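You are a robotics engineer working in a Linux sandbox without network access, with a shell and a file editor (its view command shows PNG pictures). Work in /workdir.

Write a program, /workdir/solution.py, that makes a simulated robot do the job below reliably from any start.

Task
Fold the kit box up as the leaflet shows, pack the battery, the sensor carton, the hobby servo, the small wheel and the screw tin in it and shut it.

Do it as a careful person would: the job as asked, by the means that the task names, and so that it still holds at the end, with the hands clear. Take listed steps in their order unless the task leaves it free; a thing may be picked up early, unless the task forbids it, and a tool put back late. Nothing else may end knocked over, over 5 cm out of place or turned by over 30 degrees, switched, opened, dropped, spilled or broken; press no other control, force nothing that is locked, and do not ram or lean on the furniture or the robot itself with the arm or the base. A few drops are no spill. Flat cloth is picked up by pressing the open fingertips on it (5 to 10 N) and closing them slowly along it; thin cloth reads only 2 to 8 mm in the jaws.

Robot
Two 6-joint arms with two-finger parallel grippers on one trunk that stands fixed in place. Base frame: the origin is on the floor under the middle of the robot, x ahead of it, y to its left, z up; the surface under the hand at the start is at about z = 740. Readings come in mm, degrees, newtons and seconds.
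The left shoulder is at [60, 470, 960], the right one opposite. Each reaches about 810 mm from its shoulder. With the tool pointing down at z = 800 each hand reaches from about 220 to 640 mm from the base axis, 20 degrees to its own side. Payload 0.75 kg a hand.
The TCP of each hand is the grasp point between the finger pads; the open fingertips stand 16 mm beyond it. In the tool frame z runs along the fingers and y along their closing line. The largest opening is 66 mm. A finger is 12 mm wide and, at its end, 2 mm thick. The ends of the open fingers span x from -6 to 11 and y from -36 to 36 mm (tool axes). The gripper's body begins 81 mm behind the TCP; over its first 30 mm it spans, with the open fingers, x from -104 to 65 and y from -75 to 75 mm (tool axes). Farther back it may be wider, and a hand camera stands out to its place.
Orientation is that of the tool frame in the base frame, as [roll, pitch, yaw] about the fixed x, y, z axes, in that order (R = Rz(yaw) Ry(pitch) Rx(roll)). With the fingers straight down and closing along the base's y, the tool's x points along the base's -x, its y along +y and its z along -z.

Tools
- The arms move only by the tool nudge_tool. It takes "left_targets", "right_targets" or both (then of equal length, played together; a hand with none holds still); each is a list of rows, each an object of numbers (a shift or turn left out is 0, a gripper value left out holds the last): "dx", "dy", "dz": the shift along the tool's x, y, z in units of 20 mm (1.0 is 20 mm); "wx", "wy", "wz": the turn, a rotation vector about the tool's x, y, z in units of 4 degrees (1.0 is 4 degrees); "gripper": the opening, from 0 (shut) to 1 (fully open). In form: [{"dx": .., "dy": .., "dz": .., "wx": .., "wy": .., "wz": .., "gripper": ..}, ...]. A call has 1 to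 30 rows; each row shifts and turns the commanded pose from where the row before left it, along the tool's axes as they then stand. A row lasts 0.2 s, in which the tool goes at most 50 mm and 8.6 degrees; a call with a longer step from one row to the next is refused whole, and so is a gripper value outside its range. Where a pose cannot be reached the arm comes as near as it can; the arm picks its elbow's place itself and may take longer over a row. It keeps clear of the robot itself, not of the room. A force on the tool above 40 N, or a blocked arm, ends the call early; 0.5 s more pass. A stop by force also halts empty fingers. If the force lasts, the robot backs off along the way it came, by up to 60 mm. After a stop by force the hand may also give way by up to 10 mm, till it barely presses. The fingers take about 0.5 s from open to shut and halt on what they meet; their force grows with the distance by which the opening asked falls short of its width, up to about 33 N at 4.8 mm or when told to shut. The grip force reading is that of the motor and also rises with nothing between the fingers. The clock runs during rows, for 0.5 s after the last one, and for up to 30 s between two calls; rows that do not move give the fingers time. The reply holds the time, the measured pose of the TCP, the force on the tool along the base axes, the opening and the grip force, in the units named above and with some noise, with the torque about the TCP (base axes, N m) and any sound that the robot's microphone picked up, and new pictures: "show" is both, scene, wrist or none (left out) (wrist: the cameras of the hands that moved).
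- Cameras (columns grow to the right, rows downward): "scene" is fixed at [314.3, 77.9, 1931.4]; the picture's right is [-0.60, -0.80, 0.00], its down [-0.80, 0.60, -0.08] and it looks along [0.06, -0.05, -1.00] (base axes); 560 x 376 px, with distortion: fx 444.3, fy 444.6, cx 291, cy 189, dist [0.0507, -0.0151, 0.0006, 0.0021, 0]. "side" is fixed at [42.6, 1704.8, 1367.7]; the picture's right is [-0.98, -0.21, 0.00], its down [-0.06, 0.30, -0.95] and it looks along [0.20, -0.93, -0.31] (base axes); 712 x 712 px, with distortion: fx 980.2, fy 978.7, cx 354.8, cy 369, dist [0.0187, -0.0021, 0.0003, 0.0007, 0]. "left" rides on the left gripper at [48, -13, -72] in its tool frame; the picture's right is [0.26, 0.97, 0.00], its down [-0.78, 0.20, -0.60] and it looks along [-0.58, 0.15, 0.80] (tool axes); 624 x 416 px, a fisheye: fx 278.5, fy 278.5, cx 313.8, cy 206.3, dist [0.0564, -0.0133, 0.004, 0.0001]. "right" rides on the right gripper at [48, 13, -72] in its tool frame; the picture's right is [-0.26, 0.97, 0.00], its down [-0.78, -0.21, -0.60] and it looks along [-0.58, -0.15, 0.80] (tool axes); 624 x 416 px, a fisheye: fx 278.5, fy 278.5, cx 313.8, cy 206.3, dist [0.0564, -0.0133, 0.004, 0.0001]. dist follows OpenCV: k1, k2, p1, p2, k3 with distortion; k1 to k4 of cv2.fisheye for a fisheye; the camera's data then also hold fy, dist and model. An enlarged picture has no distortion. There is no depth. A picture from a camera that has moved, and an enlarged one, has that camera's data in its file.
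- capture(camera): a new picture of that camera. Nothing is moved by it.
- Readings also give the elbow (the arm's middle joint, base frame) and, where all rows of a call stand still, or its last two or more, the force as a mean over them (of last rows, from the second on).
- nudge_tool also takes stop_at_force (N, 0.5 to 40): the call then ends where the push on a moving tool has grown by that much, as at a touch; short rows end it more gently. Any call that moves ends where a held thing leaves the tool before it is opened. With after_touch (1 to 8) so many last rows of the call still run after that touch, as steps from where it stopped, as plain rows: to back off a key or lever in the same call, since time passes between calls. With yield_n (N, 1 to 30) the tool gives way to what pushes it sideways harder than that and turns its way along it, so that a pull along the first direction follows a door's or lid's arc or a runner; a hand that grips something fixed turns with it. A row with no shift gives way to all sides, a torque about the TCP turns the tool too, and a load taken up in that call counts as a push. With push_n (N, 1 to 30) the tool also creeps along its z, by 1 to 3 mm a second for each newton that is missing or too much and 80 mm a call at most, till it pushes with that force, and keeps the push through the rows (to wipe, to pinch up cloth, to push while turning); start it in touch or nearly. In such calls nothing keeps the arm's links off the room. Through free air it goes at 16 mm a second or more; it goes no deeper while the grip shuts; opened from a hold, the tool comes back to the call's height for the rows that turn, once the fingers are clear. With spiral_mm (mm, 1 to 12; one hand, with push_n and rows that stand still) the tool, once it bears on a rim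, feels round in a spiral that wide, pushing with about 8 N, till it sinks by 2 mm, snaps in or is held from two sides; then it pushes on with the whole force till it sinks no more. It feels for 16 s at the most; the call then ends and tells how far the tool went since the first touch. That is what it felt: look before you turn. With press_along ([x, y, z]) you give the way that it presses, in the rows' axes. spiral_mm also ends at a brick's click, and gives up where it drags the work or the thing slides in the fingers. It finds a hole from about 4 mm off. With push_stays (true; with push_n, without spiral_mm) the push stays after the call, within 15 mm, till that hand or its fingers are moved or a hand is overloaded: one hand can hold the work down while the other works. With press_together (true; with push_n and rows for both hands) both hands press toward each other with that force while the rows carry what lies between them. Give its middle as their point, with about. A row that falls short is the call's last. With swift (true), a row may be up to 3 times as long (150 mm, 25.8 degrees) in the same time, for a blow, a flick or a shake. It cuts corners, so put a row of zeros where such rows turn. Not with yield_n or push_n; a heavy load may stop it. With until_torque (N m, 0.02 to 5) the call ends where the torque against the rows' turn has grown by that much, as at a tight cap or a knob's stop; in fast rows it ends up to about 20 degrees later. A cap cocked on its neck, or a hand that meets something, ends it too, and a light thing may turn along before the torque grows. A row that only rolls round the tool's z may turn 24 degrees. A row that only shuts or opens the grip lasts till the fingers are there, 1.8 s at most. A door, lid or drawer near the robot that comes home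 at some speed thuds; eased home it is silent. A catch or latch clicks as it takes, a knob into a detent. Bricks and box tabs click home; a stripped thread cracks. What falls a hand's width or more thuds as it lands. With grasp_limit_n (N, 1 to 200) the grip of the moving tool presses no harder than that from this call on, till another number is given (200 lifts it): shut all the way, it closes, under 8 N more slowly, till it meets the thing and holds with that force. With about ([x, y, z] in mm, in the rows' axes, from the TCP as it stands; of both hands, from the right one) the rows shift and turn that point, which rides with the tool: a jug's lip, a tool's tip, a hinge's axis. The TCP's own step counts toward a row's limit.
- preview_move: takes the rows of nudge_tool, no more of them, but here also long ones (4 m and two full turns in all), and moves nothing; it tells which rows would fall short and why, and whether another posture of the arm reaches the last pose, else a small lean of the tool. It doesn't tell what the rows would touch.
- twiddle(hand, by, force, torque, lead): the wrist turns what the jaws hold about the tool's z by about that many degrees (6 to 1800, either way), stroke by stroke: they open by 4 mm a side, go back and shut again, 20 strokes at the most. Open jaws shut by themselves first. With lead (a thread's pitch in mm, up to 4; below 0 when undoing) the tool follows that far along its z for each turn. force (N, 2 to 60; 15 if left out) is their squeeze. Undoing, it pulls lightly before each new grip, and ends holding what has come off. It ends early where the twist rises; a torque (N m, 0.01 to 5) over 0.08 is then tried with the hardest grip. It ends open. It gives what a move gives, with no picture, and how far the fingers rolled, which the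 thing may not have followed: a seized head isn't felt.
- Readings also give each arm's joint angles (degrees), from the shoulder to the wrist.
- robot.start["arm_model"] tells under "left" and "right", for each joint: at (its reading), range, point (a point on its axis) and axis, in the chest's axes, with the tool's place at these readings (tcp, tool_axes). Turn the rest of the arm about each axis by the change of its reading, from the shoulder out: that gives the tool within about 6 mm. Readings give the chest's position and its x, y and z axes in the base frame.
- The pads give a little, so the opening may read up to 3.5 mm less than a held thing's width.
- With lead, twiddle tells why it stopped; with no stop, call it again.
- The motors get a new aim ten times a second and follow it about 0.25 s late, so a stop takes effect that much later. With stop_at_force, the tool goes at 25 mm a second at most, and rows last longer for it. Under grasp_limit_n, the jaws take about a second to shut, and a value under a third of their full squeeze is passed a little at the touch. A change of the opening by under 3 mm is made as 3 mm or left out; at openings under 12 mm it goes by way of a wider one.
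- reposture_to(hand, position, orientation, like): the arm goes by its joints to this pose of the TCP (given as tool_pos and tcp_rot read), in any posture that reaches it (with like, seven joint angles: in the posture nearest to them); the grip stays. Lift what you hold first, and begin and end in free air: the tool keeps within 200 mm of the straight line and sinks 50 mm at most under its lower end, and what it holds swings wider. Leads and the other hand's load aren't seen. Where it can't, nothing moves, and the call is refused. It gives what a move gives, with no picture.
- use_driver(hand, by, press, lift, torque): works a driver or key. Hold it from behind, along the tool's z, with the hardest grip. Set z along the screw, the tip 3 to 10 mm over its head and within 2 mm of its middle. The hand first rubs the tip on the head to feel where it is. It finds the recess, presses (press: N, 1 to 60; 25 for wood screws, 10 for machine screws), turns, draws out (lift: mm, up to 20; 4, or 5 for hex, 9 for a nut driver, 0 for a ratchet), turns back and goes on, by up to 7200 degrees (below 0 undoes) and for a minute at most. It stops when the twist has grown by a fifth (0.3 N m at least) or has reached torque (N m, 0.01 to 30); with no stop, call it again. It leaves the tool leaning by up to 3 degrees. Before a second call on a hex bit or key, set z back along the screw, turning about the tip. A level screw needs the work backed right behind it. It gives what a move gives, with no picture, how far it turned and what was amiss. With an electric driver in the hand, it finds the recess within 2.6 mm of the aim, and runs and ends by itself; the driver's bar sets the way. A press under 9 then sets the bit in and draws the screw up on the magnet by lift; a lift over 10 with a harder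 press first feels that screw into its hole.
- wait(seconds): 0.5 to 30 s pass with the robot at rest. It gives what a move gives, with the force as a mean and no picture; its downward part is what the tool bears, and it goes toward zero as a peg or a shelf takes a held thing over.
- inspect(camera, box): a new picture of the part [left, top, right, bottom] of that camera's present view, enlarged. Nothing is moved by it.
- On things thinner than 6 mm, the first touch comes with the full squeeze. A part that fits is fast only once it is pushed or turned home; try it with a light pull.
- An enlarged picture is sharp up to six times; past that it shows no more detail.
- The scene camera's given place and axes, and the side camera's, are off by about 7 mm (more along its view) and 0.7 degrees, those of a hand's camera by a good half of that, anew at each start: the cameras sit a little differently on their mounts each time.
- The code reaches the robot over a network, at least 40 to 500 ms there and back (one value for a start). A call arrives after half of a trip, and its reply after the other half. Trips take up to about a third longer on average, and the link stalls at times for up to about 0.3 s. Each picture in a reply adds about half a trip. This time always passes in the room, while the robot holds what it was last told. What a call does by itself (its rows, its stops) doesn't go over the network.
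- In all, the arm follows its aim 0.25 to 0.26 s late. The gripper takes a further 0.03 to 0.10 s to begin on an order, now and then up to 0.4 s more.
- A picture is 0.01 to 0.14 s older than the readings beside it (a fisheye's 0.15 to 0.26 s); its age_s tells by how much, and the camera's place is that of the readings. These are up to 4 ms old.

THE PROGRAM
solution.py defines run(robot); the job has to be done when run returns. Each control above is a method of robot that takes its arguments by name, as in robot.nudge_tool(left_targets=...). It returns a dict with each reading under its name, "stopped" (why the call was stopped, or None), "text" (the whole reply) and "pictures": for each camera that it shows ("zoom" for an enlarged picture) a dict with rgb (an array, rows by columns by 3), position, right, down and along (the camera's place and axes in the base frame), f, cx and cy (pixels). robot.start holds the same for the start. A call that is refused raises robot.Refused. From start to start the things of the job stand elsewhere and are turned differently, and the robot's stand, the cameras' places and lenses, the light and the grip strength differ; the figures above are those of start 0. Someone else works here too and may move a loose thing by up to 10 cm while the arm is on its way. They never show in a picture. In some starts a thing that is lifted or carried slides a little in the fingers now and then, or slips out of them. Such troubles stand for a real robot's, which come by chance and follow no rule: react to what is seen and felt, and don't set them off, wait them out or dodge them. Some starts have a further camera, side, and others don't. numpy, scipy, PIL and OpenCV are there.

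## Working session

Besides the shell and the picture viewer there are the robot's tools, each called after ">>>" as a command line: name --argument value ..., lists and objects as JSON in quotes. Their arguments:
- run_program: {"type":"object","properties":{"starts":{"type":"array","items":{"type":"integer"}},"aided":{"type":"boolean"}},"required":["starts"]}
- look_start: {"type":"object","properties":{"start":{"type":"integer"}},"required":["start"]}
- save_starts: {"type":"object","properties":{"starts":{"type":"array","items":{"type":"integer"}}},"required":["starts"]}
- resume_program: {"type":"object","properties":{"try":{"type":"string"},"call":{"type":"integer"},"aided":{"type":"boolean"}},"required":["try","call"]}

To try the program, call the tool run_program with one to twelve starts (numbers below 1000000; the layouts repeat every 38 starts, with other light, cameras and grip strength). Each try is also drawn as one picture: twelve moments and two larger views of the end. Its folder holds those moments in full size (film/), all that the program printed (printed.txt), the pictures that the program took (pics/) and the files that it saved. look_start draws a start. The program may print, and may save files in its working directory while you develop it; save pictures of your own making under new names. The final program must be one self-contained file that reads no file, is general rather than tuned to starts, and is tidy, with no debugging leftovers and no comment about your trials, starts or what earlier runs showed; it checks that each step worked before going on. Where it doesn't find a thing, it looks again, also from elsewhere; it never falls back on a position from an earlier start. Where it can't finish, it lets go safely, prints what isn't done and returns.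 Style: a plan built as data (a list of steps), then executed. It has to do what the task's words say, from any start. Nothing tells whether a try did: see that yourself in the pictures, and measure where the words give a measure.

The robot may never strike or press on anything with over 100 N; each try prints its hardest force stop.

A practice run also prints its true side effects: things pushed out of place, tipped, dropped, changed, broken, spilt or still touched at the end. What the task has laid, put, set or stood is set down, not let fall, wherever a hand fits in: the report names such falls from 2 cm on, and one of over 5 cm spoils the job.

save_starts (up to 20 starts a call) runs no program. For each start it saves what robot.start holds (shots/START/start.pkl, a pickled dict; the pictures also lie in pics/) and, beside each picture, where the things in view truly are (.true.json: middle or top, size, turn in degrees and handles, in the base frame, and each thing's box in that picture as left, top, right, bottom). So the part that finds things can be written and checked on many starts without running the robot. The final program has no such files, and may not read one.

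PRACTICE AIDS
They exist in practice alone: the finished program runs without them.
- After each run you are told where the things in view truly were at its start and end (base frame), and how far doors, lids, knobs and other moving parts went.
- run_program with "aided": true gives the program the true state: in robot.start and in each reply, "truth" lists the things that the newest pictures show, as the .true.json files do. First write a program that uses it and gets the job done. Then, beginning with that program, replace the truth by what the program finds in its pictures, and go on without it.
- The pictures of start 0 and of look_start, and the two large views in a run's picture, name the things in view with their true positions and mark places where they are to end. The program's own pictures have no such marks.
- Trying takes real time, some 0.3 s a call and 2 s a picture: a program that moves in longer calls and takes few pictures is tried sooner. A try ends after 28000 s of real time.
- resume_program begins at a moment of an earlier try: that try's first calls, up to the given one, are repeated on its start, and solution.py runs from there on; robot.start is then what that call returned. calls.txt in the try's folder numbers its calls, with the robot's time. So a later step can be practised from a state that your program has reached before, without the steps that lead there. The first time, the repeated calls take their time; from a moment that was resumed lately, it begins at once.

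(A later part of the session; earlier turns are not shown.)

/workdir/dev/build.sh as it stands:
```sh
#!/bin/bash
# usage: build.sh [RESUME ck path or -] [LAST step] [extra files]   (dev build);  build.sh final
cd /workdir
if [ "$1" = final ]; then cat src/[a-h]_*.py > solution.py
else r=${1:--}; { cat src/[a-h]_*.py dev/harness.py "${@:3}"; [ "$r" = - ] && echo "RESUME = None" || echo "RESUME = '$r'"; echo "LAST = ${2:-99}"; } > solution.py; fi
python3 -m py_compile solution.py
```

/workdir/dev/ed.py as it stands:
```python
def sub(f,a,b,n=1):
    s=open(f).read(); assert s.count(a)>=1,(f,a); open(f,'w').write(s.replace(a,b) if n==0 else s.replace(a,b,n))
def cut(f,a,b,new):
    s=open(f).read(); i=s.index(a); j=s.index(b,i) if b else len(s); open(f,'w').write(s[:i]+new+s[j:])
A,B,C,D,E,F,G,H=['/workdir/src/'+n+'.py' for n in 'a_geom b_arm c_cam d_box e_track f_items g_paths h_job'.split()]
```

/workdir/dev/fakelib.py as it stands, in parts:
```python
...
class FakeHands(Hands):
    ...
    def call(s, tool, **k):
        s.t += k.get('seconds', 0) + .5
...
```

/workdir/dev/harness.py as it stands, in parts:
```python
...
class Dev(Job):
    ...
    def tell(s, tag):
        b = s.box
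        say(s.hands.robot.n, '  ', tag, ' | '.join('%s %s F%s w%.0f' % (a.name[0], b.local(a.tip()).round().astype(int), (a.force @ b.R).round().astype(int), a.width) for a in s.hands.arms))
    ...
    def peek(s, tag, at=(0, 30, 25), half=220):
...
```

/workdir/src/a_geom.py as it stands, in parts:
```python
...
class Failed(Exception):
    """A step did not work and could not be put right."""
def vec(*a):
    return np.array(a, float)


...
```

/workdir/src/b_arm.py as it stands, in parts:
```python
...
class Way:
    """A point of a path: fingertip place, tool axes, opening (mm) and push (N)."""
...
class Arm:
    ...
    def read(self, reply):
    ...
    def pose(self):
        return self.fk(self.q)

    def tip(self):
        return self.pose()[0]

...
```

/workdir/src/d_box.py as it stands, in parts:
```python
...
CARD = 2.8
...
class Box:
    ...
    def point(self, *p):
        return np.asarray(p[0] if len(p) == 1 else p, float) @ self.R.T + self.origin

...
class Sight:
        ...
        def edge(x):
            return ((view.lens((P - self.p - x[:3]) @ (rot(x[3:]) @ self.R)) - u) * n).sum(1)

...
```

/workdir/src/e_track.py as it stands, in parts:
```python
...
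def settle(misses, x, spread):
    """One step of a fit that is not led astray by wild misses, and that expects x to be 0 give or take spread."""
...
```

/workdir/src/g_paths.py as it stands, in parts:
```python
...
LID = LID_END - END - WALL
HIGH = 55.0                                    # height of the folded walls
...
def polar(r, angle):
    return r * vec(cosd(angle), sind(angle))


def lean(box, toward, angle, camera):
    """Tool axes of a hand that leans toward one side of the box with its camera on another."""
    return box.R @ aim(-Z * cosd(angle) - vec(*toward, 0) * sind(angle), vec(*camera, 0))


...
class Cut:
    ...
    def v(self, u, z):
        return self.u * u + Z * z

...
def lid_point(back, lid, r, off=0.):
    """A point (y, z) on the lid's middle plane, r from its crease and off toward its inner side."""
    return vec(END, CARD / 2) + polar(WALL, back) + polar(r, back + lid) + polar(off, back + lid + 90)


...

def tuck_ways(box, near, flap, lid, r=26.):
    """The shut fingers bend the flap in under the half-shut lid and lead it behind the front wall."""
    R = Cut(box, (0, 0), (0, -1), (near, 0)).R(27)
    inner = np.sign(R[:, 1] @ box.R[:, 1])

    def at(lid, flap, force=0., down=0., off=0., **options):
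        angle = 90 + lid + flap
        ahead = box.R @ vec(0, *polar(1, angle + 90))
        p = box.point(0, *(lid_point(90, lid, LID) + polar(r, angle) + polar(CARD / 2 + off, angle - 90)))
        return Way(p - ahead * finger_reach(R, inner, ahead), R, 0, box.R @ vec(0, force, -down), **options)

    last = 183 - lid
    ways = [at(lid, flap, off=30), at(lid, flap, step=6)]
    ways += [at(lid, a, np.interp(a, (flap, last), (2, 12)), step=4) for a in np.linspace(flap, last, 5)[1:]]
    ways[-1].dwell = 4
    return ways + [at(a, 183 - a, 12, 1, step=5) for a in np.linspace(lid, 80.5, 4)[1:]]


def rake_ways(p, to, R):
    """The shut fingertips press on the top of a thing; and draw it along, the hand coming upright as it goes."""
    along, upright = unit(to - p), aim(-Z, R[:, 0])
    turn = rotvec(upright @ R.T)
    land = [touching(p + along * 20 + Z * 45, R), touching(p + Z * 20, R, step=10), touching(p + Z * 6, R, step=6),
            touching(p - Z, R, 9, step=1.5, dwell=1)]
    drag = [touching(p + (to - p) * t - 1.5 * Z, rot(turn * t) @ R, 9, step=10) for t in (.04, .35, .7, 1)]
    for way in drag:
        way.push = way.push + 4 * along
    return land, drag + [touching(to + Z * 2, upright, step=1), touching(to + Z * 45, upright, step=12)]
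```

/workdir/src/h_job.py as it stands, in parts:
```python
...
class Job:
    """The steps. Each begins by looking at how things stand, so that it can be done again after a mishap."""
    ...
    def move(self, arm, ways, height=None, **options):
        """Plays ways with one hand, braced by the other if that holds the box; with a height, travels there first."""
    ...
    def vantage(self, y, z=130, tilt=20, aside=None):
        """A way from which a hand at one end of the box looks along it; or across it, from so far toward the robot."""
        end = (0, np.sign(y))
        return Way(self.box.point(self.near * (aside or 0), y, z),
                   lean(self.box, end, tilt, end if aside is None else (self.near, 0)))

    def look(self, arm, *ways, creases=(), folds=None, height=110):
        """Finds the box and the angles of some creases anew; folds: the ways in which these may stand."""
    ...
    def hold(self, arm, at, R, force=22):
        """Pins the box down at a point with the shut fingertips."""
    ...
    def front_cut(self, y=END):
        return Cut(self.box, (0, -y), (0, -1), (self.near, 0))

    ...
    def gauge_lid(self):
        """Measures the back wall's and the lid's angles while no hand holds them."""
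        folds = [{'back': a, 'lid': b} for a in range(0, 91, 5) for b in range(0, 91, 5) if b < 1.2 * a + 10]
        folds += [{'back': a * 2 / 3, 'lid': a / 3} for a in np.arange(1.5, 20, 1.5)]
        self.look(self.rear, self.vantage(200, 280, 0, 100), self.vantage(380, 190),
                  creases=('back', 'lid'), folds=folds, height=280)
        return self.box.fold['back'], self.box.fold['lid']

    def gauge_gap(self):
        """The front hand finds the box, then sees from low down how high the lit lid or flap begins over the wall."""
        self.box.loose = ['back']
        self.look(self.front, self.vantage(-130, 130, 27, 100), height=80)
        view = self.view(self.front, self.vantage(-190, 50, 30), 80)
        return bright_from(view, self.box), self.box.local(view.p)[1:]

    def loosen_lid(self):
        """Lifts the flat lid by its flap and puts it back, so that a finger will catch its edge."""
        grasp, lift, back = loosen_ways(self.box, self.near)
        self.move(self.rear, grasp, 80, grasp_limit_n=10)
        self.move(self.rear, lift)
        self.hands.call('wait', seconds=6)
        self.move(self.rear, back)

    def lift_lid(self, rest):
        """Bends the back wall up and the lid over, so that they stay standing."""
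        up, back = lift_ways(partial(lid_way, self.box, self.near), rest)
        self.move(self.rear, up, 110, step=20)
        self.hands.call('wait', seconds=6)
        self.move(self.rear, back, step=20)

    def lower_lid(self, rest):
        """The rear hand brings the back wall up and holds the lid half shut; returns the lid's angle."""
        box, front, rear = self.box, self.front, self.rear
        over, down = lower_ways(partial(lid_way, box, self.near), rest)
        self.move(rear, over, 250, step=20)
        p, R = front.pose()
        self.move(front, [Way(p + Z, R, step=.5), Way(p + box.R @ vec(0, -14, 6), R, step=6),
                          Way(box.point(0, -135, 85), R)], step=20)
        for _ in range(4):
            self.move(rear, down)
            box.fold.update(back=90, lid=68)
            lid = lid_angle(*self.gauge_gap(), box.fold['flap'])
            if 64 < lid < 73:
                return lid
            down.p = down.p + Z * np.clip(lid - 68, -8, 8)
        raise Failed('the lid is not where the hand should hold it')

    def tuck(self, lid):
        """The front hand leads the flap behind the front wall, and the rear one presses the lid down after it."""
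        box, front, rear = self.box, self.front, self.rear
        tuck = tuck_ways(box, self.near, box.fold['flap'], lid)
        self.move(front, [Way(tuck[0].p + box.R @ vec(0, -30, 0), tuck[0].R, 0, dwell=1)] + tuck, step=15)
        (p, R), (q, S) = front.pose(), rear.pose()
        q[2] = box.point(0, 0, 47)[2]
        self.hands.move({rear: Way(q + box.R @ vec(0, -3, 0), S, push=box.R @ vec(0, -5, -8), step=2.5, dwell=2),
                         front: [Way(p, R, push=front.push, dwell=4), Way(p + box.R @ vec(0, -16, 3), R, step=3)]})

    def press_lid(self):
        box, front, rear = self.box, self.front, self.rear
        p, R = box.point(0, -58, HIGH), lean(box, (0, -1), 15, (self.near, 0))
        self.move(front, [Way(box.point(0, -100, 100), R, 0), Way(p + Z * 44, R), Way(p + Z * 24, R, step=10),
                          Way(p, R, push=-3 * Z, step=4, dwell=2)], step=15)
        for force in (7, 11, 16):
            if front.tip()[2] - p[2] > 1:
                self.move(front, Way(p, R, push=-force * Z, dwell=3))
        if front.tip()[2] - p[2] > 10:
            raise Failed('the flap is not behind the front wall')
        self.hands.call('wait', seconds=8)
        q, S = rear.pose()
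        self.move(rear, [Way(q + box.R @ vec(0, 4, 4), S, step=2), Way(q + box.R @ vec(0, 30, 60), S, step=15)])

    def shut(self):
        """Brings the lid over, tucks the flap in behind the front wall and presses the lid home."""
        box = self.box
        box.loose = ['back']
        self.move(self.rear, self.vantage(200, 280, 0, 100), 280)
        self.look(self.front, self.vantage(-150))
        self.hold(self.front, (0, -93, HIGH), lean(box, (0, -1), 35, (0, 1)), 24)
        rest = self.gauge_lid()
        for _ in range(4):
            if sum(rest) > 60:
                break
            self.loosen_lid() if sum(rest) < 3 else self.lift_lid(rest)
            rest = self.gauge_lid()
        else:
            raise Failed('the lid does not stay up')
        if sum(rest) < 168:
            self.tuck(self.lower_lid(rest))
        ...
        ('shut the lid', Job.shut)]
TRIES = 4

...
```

View /workdir/tmp/a.png

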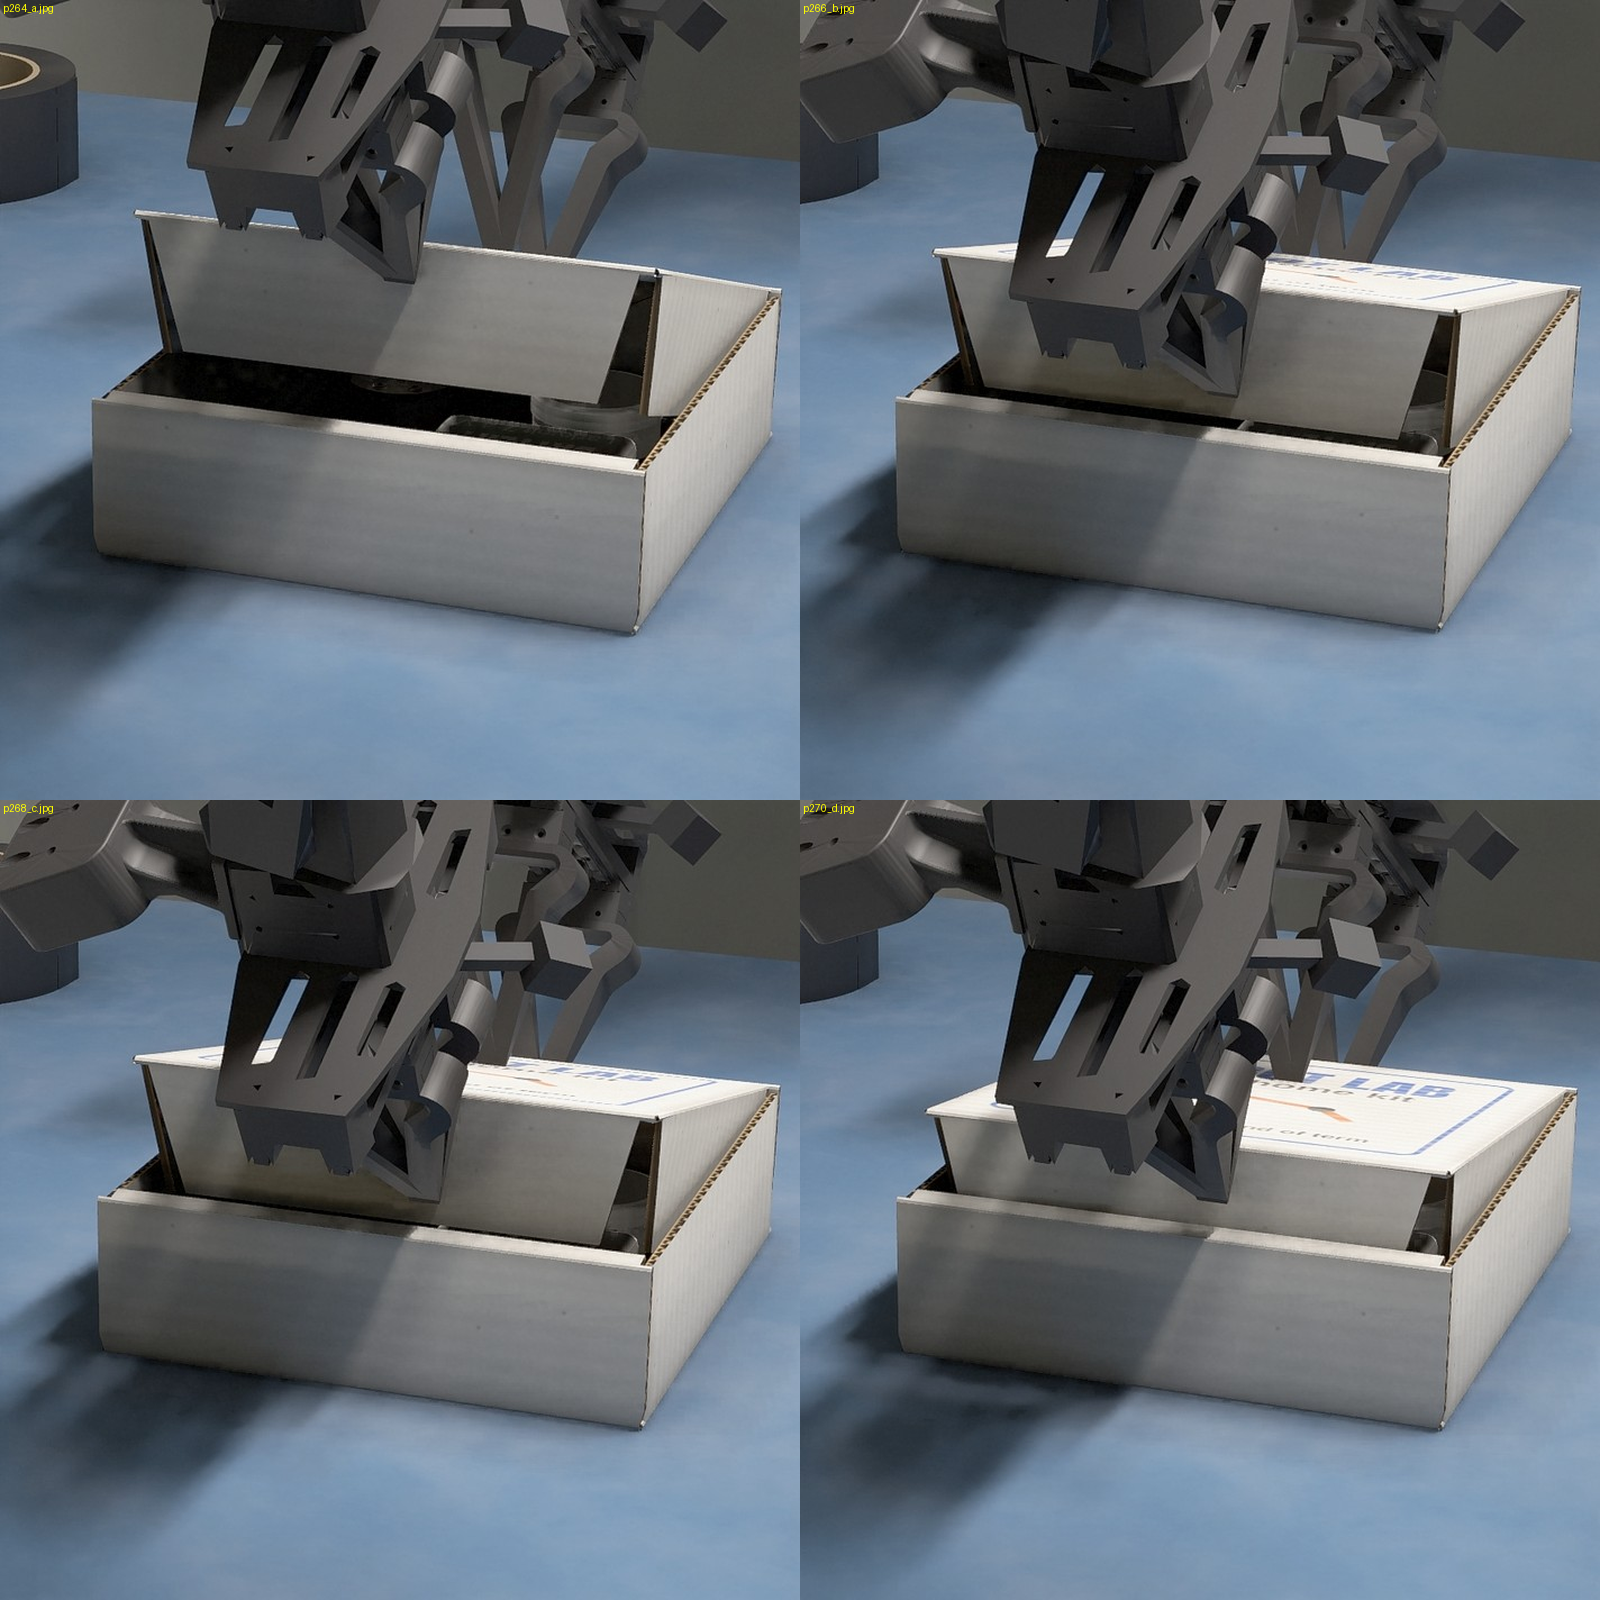

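```bash
cd /workdir; cat src/e_track.py; cat src/f_items.py
```

```text
def panel_rims():
    """Points along every panel's outline, flat: panel's number, place, outward direction, whether it is a cut."""
    rims = [edge_points(panel[3]) for panel in PANELS.values()]
    index = np.repeat(range(len(rims)), [len(P) for P, _ in rims])
    P, N = map(np.vstack, zip(*rims))
    cut = ~np.any([in_outline(panel[3], P + .5 * N) for panel in PANELS.values()], 0)
    return index, np.c_[P, np.full(len(P), CARD / 2)], np.c_[N, np.zeros(len(N))], cut


RIM_PANEL, RIM_AT, RIM_AWAY, RIM_CUT = panel_rims()
SHAPES = [np.vstack([np.linspace((*a, CARD / 2), (*b, CARD / 2), 2 + int(np.linalg.norm(b - a) / 25))[:-1]
                     for a, b in zip(panel[3], np.roll(panel[3], -1, 0))]) for panel in PANELS.values()]


def placed(box):
    """Turn and shift of every panel in the base frame."""
    R, t = map(np.array, zip(*box.frames().values()))
    return box.R @ R, box.point(t)


def first_hit(frames, eye, rays):
    """How far each ray goes before it meets card, and how squarely that face looks up."""
    best, up = np.full(len(rays), np.inf), np.zeros(len(rays))
    for R, t, panel in zip(*frames, PANELS.values()):
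        o, d = (eye - t) @ R, rays @ R
        with np.errstate(divide='ignore', invalid='ignore'):
            far = np.nan_to_num((CARD / 2 - o[2]) / d[:, 2], posinf=-1, neginf=-1)
        hit = (far > 0) & (far < best) & in_outline(panel[3], o[:2] + d[:, :2] * far[:, None])
        best[hit], up[hit] = far[hit], R[2, 2] * np.sign(o[2] - CARD / 2)
    return best, up


def visible_rims(view, box, among=None):
    """The rim points that should show: numbers, flat places, pixels, normals, the colour that falls there, and
    how many pixels farther out the table should show (0 if it should not)."""
    frames = placed(box)
    k = np.arange(len(RIM_AT)) if among is None else np.flatnonzero(among[RIM_PANEL])
    R, t = frames[0][RIM_PANEL[k]], frames[1][RIM_PANEL[k]]
    mid, away = np.einsum('nij,nj->ni', R, RIM_AT[k]) + t, np.einsum('nij,nj->ni', R, RIM_AWAY[k])
    facing = (unit(view.p - mid) * R[:, :, 2]).sum(1)
    half = np.sign(facing)[:, None] * CARD / 2
    u, n = view.across(mid + half * R[:, :, 2], np.cross(away, R[:, :, 2]), away)
    keep = view.inside(u) & (np.abs(facing) > .12) & (unit(mid - view.p) @ view.R[:, 2] > .2)
    if not keep.any():
        return None
    k, R, mid, facing, half, u, n = (a[keep] for a in (k, R, mid, facing, half, u, n))
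    far, lit = np.linalg.norm(mid - view.p, axis=1), R[:, 2, 2] * np.sign(facing) > .5
    cut_face = (((view.project(mid - half * R[:, :, 2]) - u) * n).sum(1) * RIM_CUT[k]).clip(0)
    clear = first_hit(frames, view.p, view.rays(u - 3 * n))[0] > far - 3 - 2 / np.abs(facing) - far * .015
    behind, up = first_hit(frames, view.p, view.rays(u + (2.5 + cut_face)[:, None] * n))
    table = np.isinf(behind) & (view.sample(view.board, u) < .5)
    shows = table | np.where(lit, cut_face > 1.2, RIM_CUT[k] & (up > .8))
    good = clear & shows & (view.sample(view.hidden, u) < .5)
    if not good.any():
        return None
    outer = ~lit & (cut_face > 0)
    flat = RIM_AT[k] + np.where(outer[:, None], -half, half) * Z
    void = table & (view.sample(view.void, u) > .5)
    colour = np.select([lit[:, None], void[:, None], table[:, None]], [X, Y, X - Z], -X)
    blue = np.where(table & ~void, np.where(outer, 0, cut_face) + 3.5, 0)
    return [a[good] for a in (k, flat, u + (outer * cut_face)[:, None] * n, n, colour, blue)]


def colour_edges(view, u, n, colour, reach):
    """Looks across each point for the nearest strong fall of its colour."""
    s = np.arange(-reach - 3, reach + 3.1, .5)
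    uv = u[:, None] + s[None, :, None] * n[:, None]
    rgb, hidden = view.sample(view.rgb, uv), view.sample(view.hidden, uv)
    signal, level = (rgb * colour[:, None]).sum(2), (rgb[..., 0] + rgb[..., 2]) / 2
    i, k = np.arange(6, len(s) - 6), np.arange(len(u))
    before, step, after = (signal[:, i - 2 + d] - signal[:, i + 2 + d] for d in (-1, 0, 1))
    share = step / (level[:, i] + 15)
    good = (share > .11) & (step >= before) & (step >= after) & (hidden[:, i] < .5) & view.inside(uv[:, i])
    score = np.where(good, np.log(share.clip(.01, .3)) - np.abs(s[i]) / reach, -9)
    j = score.argmax(1)
    a, b, c = before[k, j], step[k, j], after[k, j]
    off = s[i[j]] + .25 * (c - a) / np.maximum(2 * b - a - c, 1e-3)
    return score[k, j] > -9, u + off[:, None] * n


def carried_by(name):
    """Which panels turn with this crease."""
    def hangs(panel):
        return panel == name or panel != 'floor' and hangs(PANELS[panel][0])
    return np.array([hangs(panel) for panel in PANELS])


def rim_score(view, rims):
    """Counts the rim points that a picture shows, less half of those that it does not."""
    if not rims:
        return 0
    u, n, colour, blue = rims[2:]
    met, at = colour_edges(view, u, n, colour, 3.5)
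    met &= (blue == 0) | (view.sample(view.bare, at + blue[:, None] * n) > -.3)
    return 1.5 * met.sum() - .5 * len(met)


def cover(views, box):
    """How many more pixels of card than of bare table lie within the box's shape."""
    outlines, total = [(R @ points.T).T + t for points, R, t in zip(SHAPES, *placed(box))], 0
    for view in views:
        shape = np.zeros(view.hidden.shape, np.uint8)
        for outline in np.split(view.project(np.vstack(outlines)), np.cumsum(list(map(len, outlines)))[:-1]):
            cv2.fillPoly(shape, [np.int32(outline.clip(-2000, 2000) * 16)], 1, shift=4)
        total -= cv2.sumElems(view.bare * shape)[0]
    return total


def scan(box, views, folds):
    """Folds the box in that of these ways which the pictures bear out best; returns its rim score."""
    among, boxes = np.any([carried_by(name) for name in folds[0]], 0), [box.folded(fold) for fold in folds]
    covers = np.array([cover(views, other) for other in boxes])
    likely = covers.argsort()[::-1][:40]
    scores = np.array([sum(rim_score(view, visible_rims(view, boxes[i], among)) for view in views) for i in likely])
    best = np.argmax(scores + covers[likely] / 100)
    box.fold.update(folds[likely[best]])
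    return scores[best]


def settle(misses, x, spread):
    """One step of a fit that is not led astray by wild misses, and that expects x to be 0 give or take spread."""
    r, step = misses(x), np.zeros(len(x))
    J = np.column_stack([misses(x + d) - r for d in .01 * np.eye(len(x))]) / .01
    for _ in range(12):
        weighted = J.T / (1 + (r + J @ step) ** 2)
        step = -np.linalg.solve(weighted @ J + np.diag(spread ** -2.), weighted @ r + x / spread ** 2)
    return x + step


def track(box, views, creases, unsure, reaches):
    """Fits the box's place and some creases to pictures, leaving out what turns with the unsure ones.

    Returns the share of the rim that was met, across and along the box."""
    sure = ~np.any([carried_by(name) for name in (None, *unsure)], 0)
    at0, fold0, eyes = box.at.copy(), [box.fold[c] for c in creases], [(view.p, view.R) for view in views]
    spread = np.r_[7, 7, 1.7, np.full(len(creases), 7), np.tile(np.repeat((.17, .07), 3), len(views))]
    x = np.zeros(len(spread))

    def edges(x):
        box.at = at0 + x[:3]
        box.fold.update(zip(creases, fold0 + x[3:3 + len(creases)]))
        for view, (p, R), y in zip(views, eyes, x[3 + len(creases):].reshape(-1, 6)):
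            view.p, view.R = p + y[:3], rot(y[3:]) @ R
        R, t = placed(box)
        return np.concatenate([((view.project(np.einsum('nij,nj->ni', R[RIM_PANEL[k]], flat) + t[RIM_PANEL[k]]) - u) * n).sum(1)
                               for view, k, flat, n, _, u in found])

    for reach in reaches:
        rims = [(view, visible_rims(view, box, sure)) for view in views]
        found = [(view, r[0], r[1], r[3], *colour_edges(view, *r[2:5], reach)) for view, r in rims if r]
        if not found:
            return np.zeros(2)
        k, good = (np.concatenate([f[i] for f in found]) for i in (1, 4))
        for _ in range(2):
            x = settle(lambda x: edges(x)[good] / max(.7, reach / 5), x, spread)
        met = good & (np.abs(edges(x)) < 2)
    across = np.abs(RIM_AWAY[k, 0]) > .7
    length = np.concatenate([np.linalg.norm(np.diff(r[2], axis=0, prepend=0), axis=1) for _, r in rims if r]).clip(0, 5) / 5
    return vec(*[(length[met & kind].sum() + 3) / (length[kind].sum() + 6) for kind in (across, ~across)])


def locate(expected, views, creases=(), folds=None):
    """Tracks the box from where it should be, and from round about if it is not plainly there.

    Returns the box, the share of its rim that was met, and the score of the best of the folds."""
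    loose, tried = [name for name in expected.loose if name not in creases], []
    loose += [('front ear', s) for s in (1, -1) if expected.fold['inner'] > 85]

    def start_from(at, handicap):
        box, score = expected.moved(at), np.inf
        for view in views:
            view.place()
        shares = track(box, views, creases, loose + list(folds[0] if folds else ()), (24, 14, 8, 4, 2.5))
        if folds:
            score = scan(box, views, folds)
            shares = max(shares, track(box, views, creases, loose, (6, 4, 2.5)), key=min)
        tried.append((shares.sum() - handicap, box, shares.min(), score))
        return max(tried, key=lambda t: t[0])[1:]

    box, share, score = start_from(expected.at, 0)
    if share < .65 or np.linalg.norm((box.at - expected.at) * (1, 1, 5)) > 12:
        for shift in (X, -X, Y, -Y):
            box, share, score = start_from(expected.at + 24 * shift, .08)
        at, pivot = box.at, views[0].on_level(views[0].c, TABLE)[0, :2]
        for turn in (4, -4, 8, -8):
            box, share, score = start_from(vec(*pivot + rot(Z * turn)[:2, :2] @ (at[:2] - pivot), at[2] + turn), .08)
    return box, share, score


def bright_from(view, box):
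    """Seen from low in front: at what height over the front wall's foot the lit lid or flap begins."""
    heights = np.arange(25, 165, .5)
    points = box.point(lattice(np.linspace(-35, 35, 15), (-END,), heights))
    light = np.median(view.sample(view.red, view.project(points)).reshape(15, -1), 0)
    rise = np.convolve(light, np.r_[np.linspace(0, 1, 24), np.linspace(-1, 0, 24)], 'valid')
    return heights[23 + rise.argmax()]


# ---------------------------------------------------------------- the things to pack

TOP = ((-150, -700), (900, 750))               # corners of the region in which things are looked for
THICK = 20.0                                   # how high the things stand
GRIP_HEIGHT = 4.5                              # of the fingertips over the table as they take a thing
# log(red / green) and log(blue / green), less those of the table
HUES = {'table': (0, 0), 'grey': (.23, -.27), 'green': (-.5, -.68), 'red': (1.05, -.5), 'yellow': (.36, -1.05),
        'blue': (-.08, .33)}


class Plan:
    """A picture laid flat on a level, as maps of how much each cell has of each colour."""

    def __init__(self, view, low, high, cell, height):
        self.low, self.cell = vec(*low), cell
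        xs, ys = (np.arange(a, b, cell) for a, b in zip(low, high))
        self.grid = np.stack(np.broadcast_arrays(xs[:, None], ys[None], TABLE + height), -1)
        uv = view.project(self.grid)
        seen = view.inside(uv) & (unit(self.grid - view.p) @ view.R[:, 2] > .3)
        log = np.log(view.sample(view.rgb, uv) + 6)
        hue = log[..., ::2] - log[..., 1:2] - view.table_hue
        near = np.exp(-np.linalg.norm(hue[..., None, :] - np.array(list(HUES.values())), axis=-1) / .06)
        self.maps = dict(zip(HUES, np.moveaxis(near / near.sum(-1, keepdims=True) * seen[..., None], -1, 0)))
        table, size = self.maps['table'], (int(160 / cell),) * 2
        level = (cv2.blur(log[..., 1] * table, size) + .01 * view.table_level) / (cv2.blur(table, size) + .01)
        bright = np.clip((log[..., 1] - level + .5) / .4, 0, 1)
        self.maps['white'], self.maps['black'] = self.maps['grey'] * bright, self.maps['grey'] * (1 - bright)
        self.maps['table'] = table * np.clip((log[..., 1] - level + 1.5) / .4, 0, 1)

    def of(self, colours):
        return sum(self.maps[c] for c in colours.split()).astype(np.float32)


class Item:
    """A thing to pack. The fingers close along its y; marks: colours and half sizes of what shows from above."""

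    def __init__(self, name, size, width, marks, slot, period=180, grasp=0., sure=.5):
        self.name, self.width, self.marks, self.slot = name, width, marks, slot
        self.period, self.grasp, self.sure = period, grasp, sure
        self.corners = (lattice((-.5, .5), (-.5, .5), (0,)) * (*size, 0) if period
                        else np.array([rot(Z * a) @ X * size[0] / 2 for a in range(0, 360, 30)]))
        self.radius = np.linalg.norm(self.corners, axis=1).max()
        self.opening = min(OPENING, width + 22)
        self.at, self.score = None, 0.

    def grip_point(self):
        return vec(*self.at[:2], TABLE + GRIP_HEIGHT) + rot(Z * self.at[2]) @ X * self.grasp

    def top_point(self):
        return vec(*self.grip_point()[:2], TABLE + THICK)

    def top(self):
        return self.corners @ rot(Z * self.at[2]).T + (*self.at[:2], TABLE + THICK)

    def stencils(self, yaw, cell):
        """For each mark, the weight of each cell around the thing's middle."""
        s = np.arange(-int((self.radius + 8) / cell), int((self.radius + 8) / cell) + 1) * cell
        x, y = np.moveaxis(np.stack(np.meshgrid(s, s, indexing='ij'), -1) @ rot(Z * yaw)[:2, :2], -1, 0)
        taken = np.zeros(x.shape)
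        for colours, shapes in self.marks:
            depth = np.max([r[0] - np.hypot(x, y) if len(r) == 1 else np.minimum(r[1] - np.abs(x - r[0]), r[2] - np.abs(y))
                            for r in shapes], 0)
            part = np.clip(depth / cell + .5, 0, 1) * (1 - taken)
            taken += part
            yield colours, (part / part.sum()).astype(np.float32)

    def match(self, plan, yaws):
        """The best place and turn of the thing in a plan, and how well it fits there (0 to 1)."""
        best = (-1,)
        for yaw in yaws if self.period else [0.]:
            fits = [cv2.filter2D(plan.of(colours), -1, stencil, borderType=cv2.BORDER_CONSTANT)
                    for colours, stencil in self.stencils(yaw, plan.cell)]
            score = np.prod(np.maximum(fits, 1e-4), 0) ** (1 / len(fits))
            i = np.unravel_index(score.argmax(), score.shape)
            best = max(best, (score[i], *plan.grid[i][:2], yaw))
        return vec(*best[1:]), best[0]

    def find(self, view, low, high):
        """Looks for the thing between two corners, first coarsely."""
        at, _ = self.match(Plan(view, low, high, 3., 16), np.arange(0, self.period, 20.))
        plan = Plan(view, at[:2] - 60, at[:2] + 60, 1., 16)
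        at, _ = self.match(plan, np.arange(0, self.period, 8.))
        return self.match(plan, at[2] + np.arange(-6, 7, 1.5))


def make_items():
    """Slots: away from the robot, toward its left, and whether the fingers close across the box."""
    ground = 'table white'
    return [Item('battery', (70, 37), 36, [('green white', [(0, 28, 12)]), ('green', [(0, 33.5, 17.5)]),
                                           (ground, [(0, 39, 23)])], (-30, 0, False)),
            Item('sensor carton', (60, 44), 44, [('red white', [(0, 26, 16)]), ('red', [(0, 30.5, 22.5)]),
                                                 (ground, [(0, 36, 28)])], (36, 46, True)),
            Item('hobby servo', (44, 50), 40, [('blue white', [(-8, 11, 16)]), ('blue', [(-4, 18.5, 20.5), (6, 2, 27)]),
                                               (ground, [(-4, 24, 27)])], (-37, 52, True), 360, -10),
            Item('small wheel', (54, 54), 54, [('yellow', [(18.5,)]), ('black', [(27,)]), (ground, [(33,)])],
                 (33, -44, True), 0),
            Item('screw tin', (48, 48), 47, [('grey', [(15,)]), ('white', [(23.5,)]), ('table', [(30,)])],
                 (-36, -52, True), 0, sure=.8)]


def find_stand(view):
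    """The corners of the leaflet's stand, a white board that leans back at 60 degrees; none if it does not show."""
    def board(up, across, yaw):
        return np.c_[up * cosd(60), across, up * sind(60)] @ rot(Z * yaw).T

    def contrast(places, yaw, inset):
        rim = [np.r_[lattice((d,), np.linspace(-200, 200, 14)), lattice(np.linspace(20, 200, 7), (d - 210, 210 - d))]
               for d in (inset, -inset)]
        inner, outer = (view.project(places[:, None] + board(*points.T, yaw)) for points in rim)
        step = np.log((view.sample(view.red, inner) + 9) / (view.sample(view.red, outer) + 9))
        return (np.clip(step, -.1, .4) / .4 * view.inside(inner) * view.inside(outer)).mean(1)

    foot, yaw = vec(660, 50, TABLE), 0
    for cell, nx, ny, turns in ((14, 14, 25, np.arange(-28, 29, 4)), (3, 6, 6, np.arange(-5, 5.1, 1))):
        places = foot + cell * lattice(range(-nx, nx + 1), range(-ny, ny + 1), (0,))
        scores = np.array([contrast(places, yaw + turn, cell + 1) for turn in turns])
        i, j = np.unravel_index(scores.argmax(), scores.shape)
        foot, yaw = places[j], yaw + turns[i]
    corners = np.r_[board(*lattice((0, 306), (-210, 210)).T, yaw), lattice((195,), (-210, 210), (3,)) @ rot(Z * yaw).T]
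    return foot + corners if scores.max() > .3 else None


def find_bin(yellow):
    """The upper corners of the parts bin, from the cells of TOP that show its yellow; none if it does not show."""
    _, labels, stats, _ = cv2.connectedComponentsWithStats(np.uint8(yellow))
    if len(stats) < 2 or stats[1:, 4].max() < 25:
        return None
    cells = np.argwhere(labels == 1 + stats[1:, 4].argmax()) * 10. + TOP[0]
    return np.vstack([np.c_[cells, np.zeros(len(cells))] + d for d in lattice((-5, 100), (-5, 5), (TABLE + 128,))])
```

```bash
cd /workdir; cp -r src tmp/src080; python3 - <<'EOF'
exec(open('/workdir/dev/ed.py').read())
cut(G,'def tuck_ways(','def rake_ways(','''def tuck_ways(cut, flap, lid, r=26., opening=43.):
    """The outer finger bends the flap in under the half-shut lid; the inner one, on the lid, then takes both down."""
    def at(lid, flap, force=0., down=0., off=0., **options):
        angle = 90 + lid + flap
        y, z = lid_point(90, lid, LID) + polar(r, angle) + polar(CARD / 2 + off, angle - 90)
        return cut.way(-y, z, 31, opening / 2, (-force, -down), grip=opening, **options)

    near = [at(lid, flap, off=30), at(lid, flap, step=6)]
    near.insert(0, Way(near[0].p + cut.v(30, 0), near[0].R, opening, dwell=1))
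    bend = [at(lid + 3 * t, flap + t * (180 - lid - flap), 2 + 8 * t, step=4, dwell=4 * (t == 1)) for t in (.25, .5, .75, 1)]
    return near, bend + [at(a, 183 - a, 10, 2, step=5, dwell=2 * (a == 82)) for a in (75, 79, 82)]


def press_way(cut, lid, tilt=-5, force=0., opening=56., **options):
    """The inner fingertip lies on the lid near its front edge."""
    y, z = lid_point(90, lid, LID - 38, -CARD / 2)
    return cut.way(-y, z, tilt, -opening / 2, (0, -force), grip=opening, **options)


''')
cut(H,'    def tuck(self','PLAN = ','''    def tuck(self, lid):
        """The front hand leads the flap behind the front wall while the rear one backs the back wall."""
        box, front, rear, cut = self.box, self.front, self.rear, self.front_cut(0)
        near, bend = tuck_ways(cut, box.fold['flap'], lid)
        self.move(front, near, step=15)
        self.move(front, bend, brace=rear)
        if front.tip()[2] - bend[-1].p[2] > 10:
            raise Failed('the flap does not go behind the front wall')
        self.hands.move({front: [press_way(cut, 83, 20, 3, step=6), press_way(cut, 86, 5, 3, step=8)],
                         rear: Way(*rear.pose(), push=cut.v(4, 0))})

    def press_lid(self):
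        """Presses the lid home, no harder than it needs, and lets the creases settle."""
        box, front, rear, cut = self.box, self.front, self.rear, self.front_cut(0)
        for force in (3, 7, 11, 16):
            way = press_way(cut, 90, force=force, step=4, dwell=2)
            self.move(front, way)
            if front.tip()[2] - way.p[2] < 1:
                break
        self.hands.call('wait', seconds=8)
        q, S = rear.pose()
        self.move(rear, [Way(q + box.R @ vec(0, 4, 4), S, step=2), Way(q + box.R @ vec(0, 30, 60), S, step=15)])

    def stand_lid(self, rest):
        """With the front wall held down, lifts the lid until it stays standing; returns its two angles."""
        self.hold(self.front, (0, -93, HIGH), lean(self.box, (0, -1), 35, (0, 1)), 24)
        for _ in range(4):
            if sum(rest) > 60:
                return rest
            if sum(rest) < 3:
                self.loosen_lid()
            else:
                self.lift_lid(rest)
            rest = self.gauge_lid()
        raise Failed('the lid does not stay up')

    def shut(self):
        """Brings the lid over, tucks the flap in behind the front wall and presses the lid home."""
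        box = self.box
        box.loose = ['back']
        rest = self.gauge_lid()
        if sum(rest) < 110:
            self.look(self.front, self.vantage(-150))
            rest = self.stand_lid(rest)
        if sum(rest) < 160 or self.gauge_gap()[0] > HIGH + 35:
            self.tuck(self.lower_lid(rest))
        else:
            self.move(self.front, press_way(self.front_cut(0), 76), 130, step=20)
        self.press_lid()
        box.fold.update(back=90, lid=90)
        if self.gauge_gap()[0] > HIGH + 8 or sum(self.gauge_lid()) < 168:
            raise Failed('the lid does not stay down')


''')
sub(H,'''        p, R = front.pose()
        self.move(front, [Way(p + Z, R, step=.5), Way(p + box.R @ vec(0, -14, 6), R, step=6),
                          Way(box.point(0, -135, 85), R)], step=20)
''','''        if front in self.holds:
            p, R = front.pose()
            self.move(front, [Way(p + Z, R, step=.5), Way(p + box.R @ vec(0, -14, 6), R, step=6),
                              Way(box.point(0, -135, 85), R)], step=20)
''')
EOF
cat > dev/x11.py <<'EOF'
def _tuck(s, lid):
    box, front, rear, cut = s.box, s.front, s.rear, s.front_cut(0)
    pk = lambda t: s.peek(t, (0, -60, 55), 130)
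    near, bend = tuck_ways(cut, box.fold['flap'], lid)
    s.move(front, near, step=15); pk('a')
    s.move(front, bend[:4], brace=rear); pk('b')
    s.move(front, bend[4:], brace=rear); pk('c')
    s.hands.move({front: [press_way(cut, 83, 20, 3, step=6)], rear: Way(*rear.pose(), push=cut.v(4, 0))}); s.tell('d'); pk('d')
    s.move(front, press_way(cut, 86, 5, 3, step=8)); pk('e')
Dev.tuck = _tuck
def _press(s):
    Job.press_lid(s); s.peek('f', (0, -60, 55), 130)
Dev.press_lid = _press
EOF
cat dev/fake.py | head -80
```

```text
exec(open('/workdir/dev/fakelib.py').read())
for i in ([int(a) for a in sys.argv[1:]] or range(38)):
    r = R_(); r.start = pickle.load(open(f'/workdir/shots/{i}/start.pkl', 'rb')); job = FakeJob(r, util.truth(i)); times = []
    try:
        for label, step, *args in PLAN:
            job.hands.tag = label; t = job.hands.t; job.box.loose = []; getattr(job, step.__name__)(*args); times.append(int(job.hands.t - t))
    except Failed as e: print(i, 'FAILED', label, e, [l.lineno for l in traceback.extract_tb(e.__traceback__)])
    print(i, '%ds' % job.hands.t, '; '.join(job.log), '||', '; '.join('%s: %s %.0f' % (*k, v) for k, v in job.hands.worst.items()), flush=True)
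    if len(sys.argv) == 2: print(times)
```

```bash
cd /workdir; python3 - <<'EOF'
exec(open('/workdir/dev/ed.py').read())
sub(H,'if sum(rest) < 160 or self.gauge_gap()[0] > HIGH + 35:','if sum(rest) < 160:')
EOF
cat dev/fakelib.py; export OMP_NUM_THREADS=1; python3 dev/fake.py 0 16 17
```

```text
# kinematic check of the whole plan on the 38 layouts: reach, joint limits, gaps between the hands, hands vs items
exec(open('/workdir/dev/off.py').read())
for f in sorted(glob.glob('/workdir/src/[g-h]_*.py')): exec(open(f).read())
src = open('/workdir/dev/fold2.py').read(); exec(src[:src.index('class Cut')])
import traceback
def links(arm, q):
    p, R, P, A = arm.chain(q); return np.vstack([P[2] + np.outer(np.linspace(0, 1, 8), P[4] - P[2])]), p, R
class FakeHands(Hands):
    def __init__(s, robot): super().__init__(robot); s.worst = {}; s.tag = ''; s.t = 0; s.job = None
    def note(s, key, v, lim):
        if v < lim:
            k = (s.tag, key); s.worst[k] = min(s.worst.get(k, 1e9), v)
            if os.environ.get('V'): print('   ', s.tag, key, int(v), *[(a.name[0], s.job.box.local(a.tip()).astype(int), (a.pose()[1][:, 0] @ s.job.box.R).round(1)) for a in s.arms])
    def body(s, arm):
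        return room([BODY], *arm.fk(arm.q + arm.lead(arm.q, np.zeros(6), arm.push), False), 0)
    def call(s, tool, **k):
        s.t += k.get('seconds', 0) + .5
    def swing(s, arm, p, R, like):
        q = arm.ik(p, R, like)
        if q is None or not arm.allowed(q): raise Failed('swing')
        arm.q = q; arm.goal = p, R; arm.push = np.zeros(3); s.t += 3
    def play(s, tracks, **k):
        n = max(map(len, tracks.values())); s.t += n * .2 + .9 * np.ceil(n / 30)
        for i in range(n):
            for arm, tr in tracks.items():
                arm.q, arm.grip, arm.push = tr[min(i, len(tr) - 1)]; arm.width = arm.grip
                if arm.grip == 0 and s.job.gripped.get(arm): arm.width = s.job.gripped[arm]
                elif arm.grip and i == n - 1: s.job.gripped.pop(arm, None)
                s.note(arm.name + ' q5', arm.q[4], 12); s.note(arm.name + ' q3', arm.q[2], 18); s.note('body', s.body(arm), 3); s.note('room', room(arm.furniture[1:], *arm.pose(), arm.grip), 10)
            if i % 2 and i < n - 1: continue
            (fa, pa, Ra), (fb, pb, Rb) = links(s.left, s.left.q), links(s.right, s.right.q)
            if np.linalg.norm(pa - pb) < 450:
                A = hand_points(s.left, pa, Ra, s.left.width); B = hand_points(s.right, pb, Rb, s.right.width)
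                s.note('gap', min(hand_gap(s.left, pa, Ra, s.left.width, B), hand_gap(s.right, pb, Rb, s.right.width, A), hand_gap(s.left, pa, Ra, 0, fb, False) - 25, hand_gap(s.right, pb, Rb, 0, fa, False) - 25), 15)
            for arm in tracks:
                p, R = arm.pose()
                if p[2] < TABLE + 26:
                    for it in s.job.items.values():
                        if it.name not in s.tag and 'room' not in s.tag and 'pack' not in s.tag and 'shut' not in s.tag: s.note('item ' + it.name, min(np.linalg.norm((p + e * R[:, 1] * arm.width / 2 - it.at)[:2]) for e in (1, -1)) - it.radius, 10)
class FakeJob(Job):
    def __init__(s, robot, T):
        super().__init__(robot); s.hands = FakeHands(robot); s.hands.job = s; s.T = T; s.gripped = {}; s.log = []
    def view(s, arm, way=None, height=110):
        if way is not None: s.move(arm, arm.eased(Way(way.p, way.R, OPENING, dwell=1)), height)
    def look(s, arm, *ways, creases=(), folds=None, height=110):
        for way in ways: s.view(arm, way, height)
        if 'back' in creases:
            s.lids = getattr(s, 'lids', 0) + 1; s.box.fold.update(zip(('back', 'lid'), [(0, 0), (9, 3), (50, 28), (90, 90)][s.lids - 1]))
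    def gauge_gap(s):
        s.look(s.front, s.vantage(-130, 130, 27, 100), height=80); s.view(s.front, s.vantage(-190, 50, 30), 80)
        return 91 if s.box.fold['lid'] < 80 else 55, vec(-268, 106)
    def survey(s):
        b = s.T['kit box']; s.box.at = vec(*b['centre'][:2], b['yaw'])
        s.near = 1 if cosd(s.box.at[2]) < 0 else -1; s.front, s.rear = s.hands.arms[::s.near]
        v = View(s.hands.robot.start['pictures']['scene']); pl = Plan(v, *TOP, 10., 0); s.stand = find_stand(v)
        t = pl.maps['table'] > .6; y = pl.maps['yellow'] > .6; e = np.flatnonzero(t[:55].sum(1) < 16).max() + 1
        if find_bin(y) is None: y[74:90, 118:130] = True
        t[:e] = False; t[e:e + 42, 8:-12] = ~y[e:e + 42, 8:-12]; s.seen = {'table': t, 'yellow': y}; s.lay_out(); s.log.append('x %d %d edge %d' % (s.window[FAR][1] - 12, s.window[NEAR][1] - 12, e * 10 - 150))
        for n, it in s.items.items():
            t = s.T[n]; it.at = vec(*t['centre'][:2], t['yaw'] + 90 * (n == 'hobby servo')); it.find = lambda *a, it=it: (it.at.copy(), 1.)
        s.hands.move({arm: arm.route(Way(vec(300, arm.side * 380, 990), aim(-Z, -X), OPENING), 150) for arm in s.hands.arms})
    def free_places(s, item, arm, *k):
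        p = super().free_places(item, arm, *k); s.log.append('%s %s->%s' % (item.name.split()[-1], item.at[:2].astype(int), p[0, :2].astype(int))); return p
    def rake(s, item, arm):
        s.log.append('RAKE'); super().rake(item, arm); s.log.append('%s' % item.at[:2].astype(int))
    def slide(s, y, which, focus):
        was = s.box.at.copy(); super().slide(y, which, focus); e = os.environ.get('E')
        if np.any(was != s.box.at):
            s.log.append('S')
            if e: d = vec(*eval(e)); p = s.box.point(0, focus, 0); s.box.at = s.box.at + d; s.box.at[0] += p[0] + d[0] - s.box.point(0, focus, 0)[0]
    def move(s, arm, ways, height=None, **k):
        if k.get('grasp_limit_n') == 25: s.gripped[arm] = s.cur.width - 1
        if k.get('grasp_limit_n') == 200 and height == 130: s.gripped[arm] = 8
        if isinstance(ways, list) and any(abs(w.push[2] + 27) < .1 for w in ways) and 'inner' in s.hands.tag: s.hands.clicks += 2
        super().move(arm, ways, height, **k)
    def grasp(s, item): s.cur = item; return super().grasp(item)
class R_: Refused = KeyError
0 850s x 398 398 edge 220; S; S; S || fold up the far side: gap 13; fold down the inner wall: gap 10; fold up the far wing: gap 14
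16 882s x 398 398 edge 270; battery [458 367]->[460 400]; S; S; S; RAKE; carton [593 356]->[530 400]; [530 400] || fold up the far side: gap 13; fold down the inner wall: gap 10; fold up the far wing: gap 14
17 898s x 398 398 edge 200; wheel [ 288 -301]->[ 340 -380]; tin [ 559 -276]->[ 570 -300]; S; S; S || fold up the far side: gap 13; fold down the inner wall: gap 10; fold up the far wing: gap 14
```

```bash
cd /workdir; dev/build.sh 080_start17/ck_232.pkl 99 dev/x11.py; sed -i 's/^TRIES = 4/TRIES = 1/' solution.py
```

```text
(no output)
```

>>> resume_program --try "080_start17" --call 232 --aided true

```text
start 17: the program ran to its end; ended at 976 s after 48 calls; force stops 0; side effects: none; picture: runs/082_start17/film.png
truly, at the start (base frame, mm): kit box middle [425.0, 171.0, 741.0], turned 173.0 degrees; battery middle [368.0, 614.0, 749.0], turned 97.0 degrees; kit box inside top [424.0, 169.0, 743.0], turned 173.0 degrees; sensor carton middle [344.0, 503.0, 750.0], turned -133.0 degrees; hobby servo middle [578.0, 409.0, 750.0], turned -4.0 degrees; small wheel middle [288.0, -301.0, 750.0], turned 94.0 degrees; screw tin middle [559.0, -276.0, 750.0], turned -140.0 degrees; kit box right back ear middle [293.0, 63.0, 741.0], turned to 0.0 degrees (shut 90.0, open 0.0); kit box right lid wing middle [289.0, -60.0, 741.0], turned to 0.0 degrees (shut 90.0, open 0.0); kit box lid middle [396.0, -69.0, 741.0], turned to 0.0 degrees (shut 90.0, open 0.0); kit box back wall middle [410.0, 48.0, 741.0], turned to -0.0 degrees (shut 90.0, open 0.0); kit box right side middle [307.0, 185.0, 741.0], turned to 0.0 degrees (shut 90.0, open 0.0); kit box inner wall middle [446.0, 352.0, 741.0], turned to -0.0 degrees (shut 90.0, open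 0.0); kit box lid flap middle [383.0, -181.0, 741.0], turned to 0.0 degrees (shut 90.0, open 0.0); kit box wall top middle [443.0, 323.0, 741.0], turned to -0.0 degrees (shut 90.0, open 0.0); kit box front wall middle [439.0, 293.0, 741.0], turned to -0.0 degrees (shut 90.0, open 0.0)
truly, at the end (base frame, mm): kit box middle [398.0, 18.0, 741.0], turned 180.0 degrees; battery middle [372.0, 12.0, 752.0], turned 0.0 degrees; small wheel middle [433.0, -32.0, 753.0], turned 135.0 degrees; screw tin middle [362.0, -44.0, 753.0], turned -72.0 degrees; kit box wall top middle [398.0, 111.0, 795.0], turned to 81.8 degrees (shut 90.0, open 0.0); kit box front wall middle [398.0, 115.0, 768.0], turned to 89.5 degrees (shut 90.0, open 0.0); kit box inner wall middle [398.0, 108.0, 769.0], turned to 97.3 degrees (shut 90.0, open 0.0); kit box lid flap middle [398.0, 103.0, 768.0], turned to 86.1 degrees (shut 90.0, open 0.0); kit box lid middle [398.0, 11.0, 792.0], turned to 93.7 degrees (shut 90.0, open 0.0); kit box left lid wing middle [482.0, 14.0, 771.0], turned to 98.8 degrees (shut 90.0, open 0.0); kit box right lid wing middle [312.0, 14.0, 771.0], turned to 94.0 degrees (shut 90.0, open 0.0); kit box right side middle [307.0, 18.0, 768.0], turned to 90.7 degrees (shut 90.0, open 0.0); kit box left side middle [489.0, 18.0, 768.0], turned to 91.0 degrees (shut 90.0, open 0.0); kit box back wall middle [398.0, -80.0, 768.0], turned to 87.7 degrees (shut 90.0, open 0.0); kit box right back ear middle [336.0, -75.0, 768.0], turned to 89.5 degrees (shut 90.0, open 0.0); kit box left back ear middle [460.0, -76.0, 768.0], turned to 89.5 degrees (shut 90.0, open 0.0)
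truly, parts that move: kit box right back ear turns from 90 (shut) to 0 (open) degrees: 0 at the start, 0 to 90 on the way, 89.5 at the end; kit box right lid wing turns from 90 (shut) to 0 (open) degrees: 0 at the start, 0 to 94.6 on the way, 94 at the end; kit box lid turns from 90 (shut) to 0 (open) degrees: 0 at the start, -2.9 to 93.7 on the way, 93.7 at the end; kit box back wall turns from 90 (shut) to 0 (open) degrees: -0 at the start, -0 to 90.5 on the way, 87.7 at the end; kit box right side turns from 90 (shut) to 0 (open) degrees: 0 at the start, 0 to 90.7 on the way, 90.7 at the end; kit box inner wall turns from 90 (shut) to 0 (open) degrees: -0 at the start, -0 to 98.1 on the way, 97.3 at the end; kit box lid flap turns from 90 (shut) to 0 (open) degrees: 0 at the start, 0 to 103.9 on the way, 86.1 at the end; kit box wall top turns from 90 (shut) to 0 (open) degrees: -0 at the start, -0 to 81.8 on the way, 81.8 at the end
```

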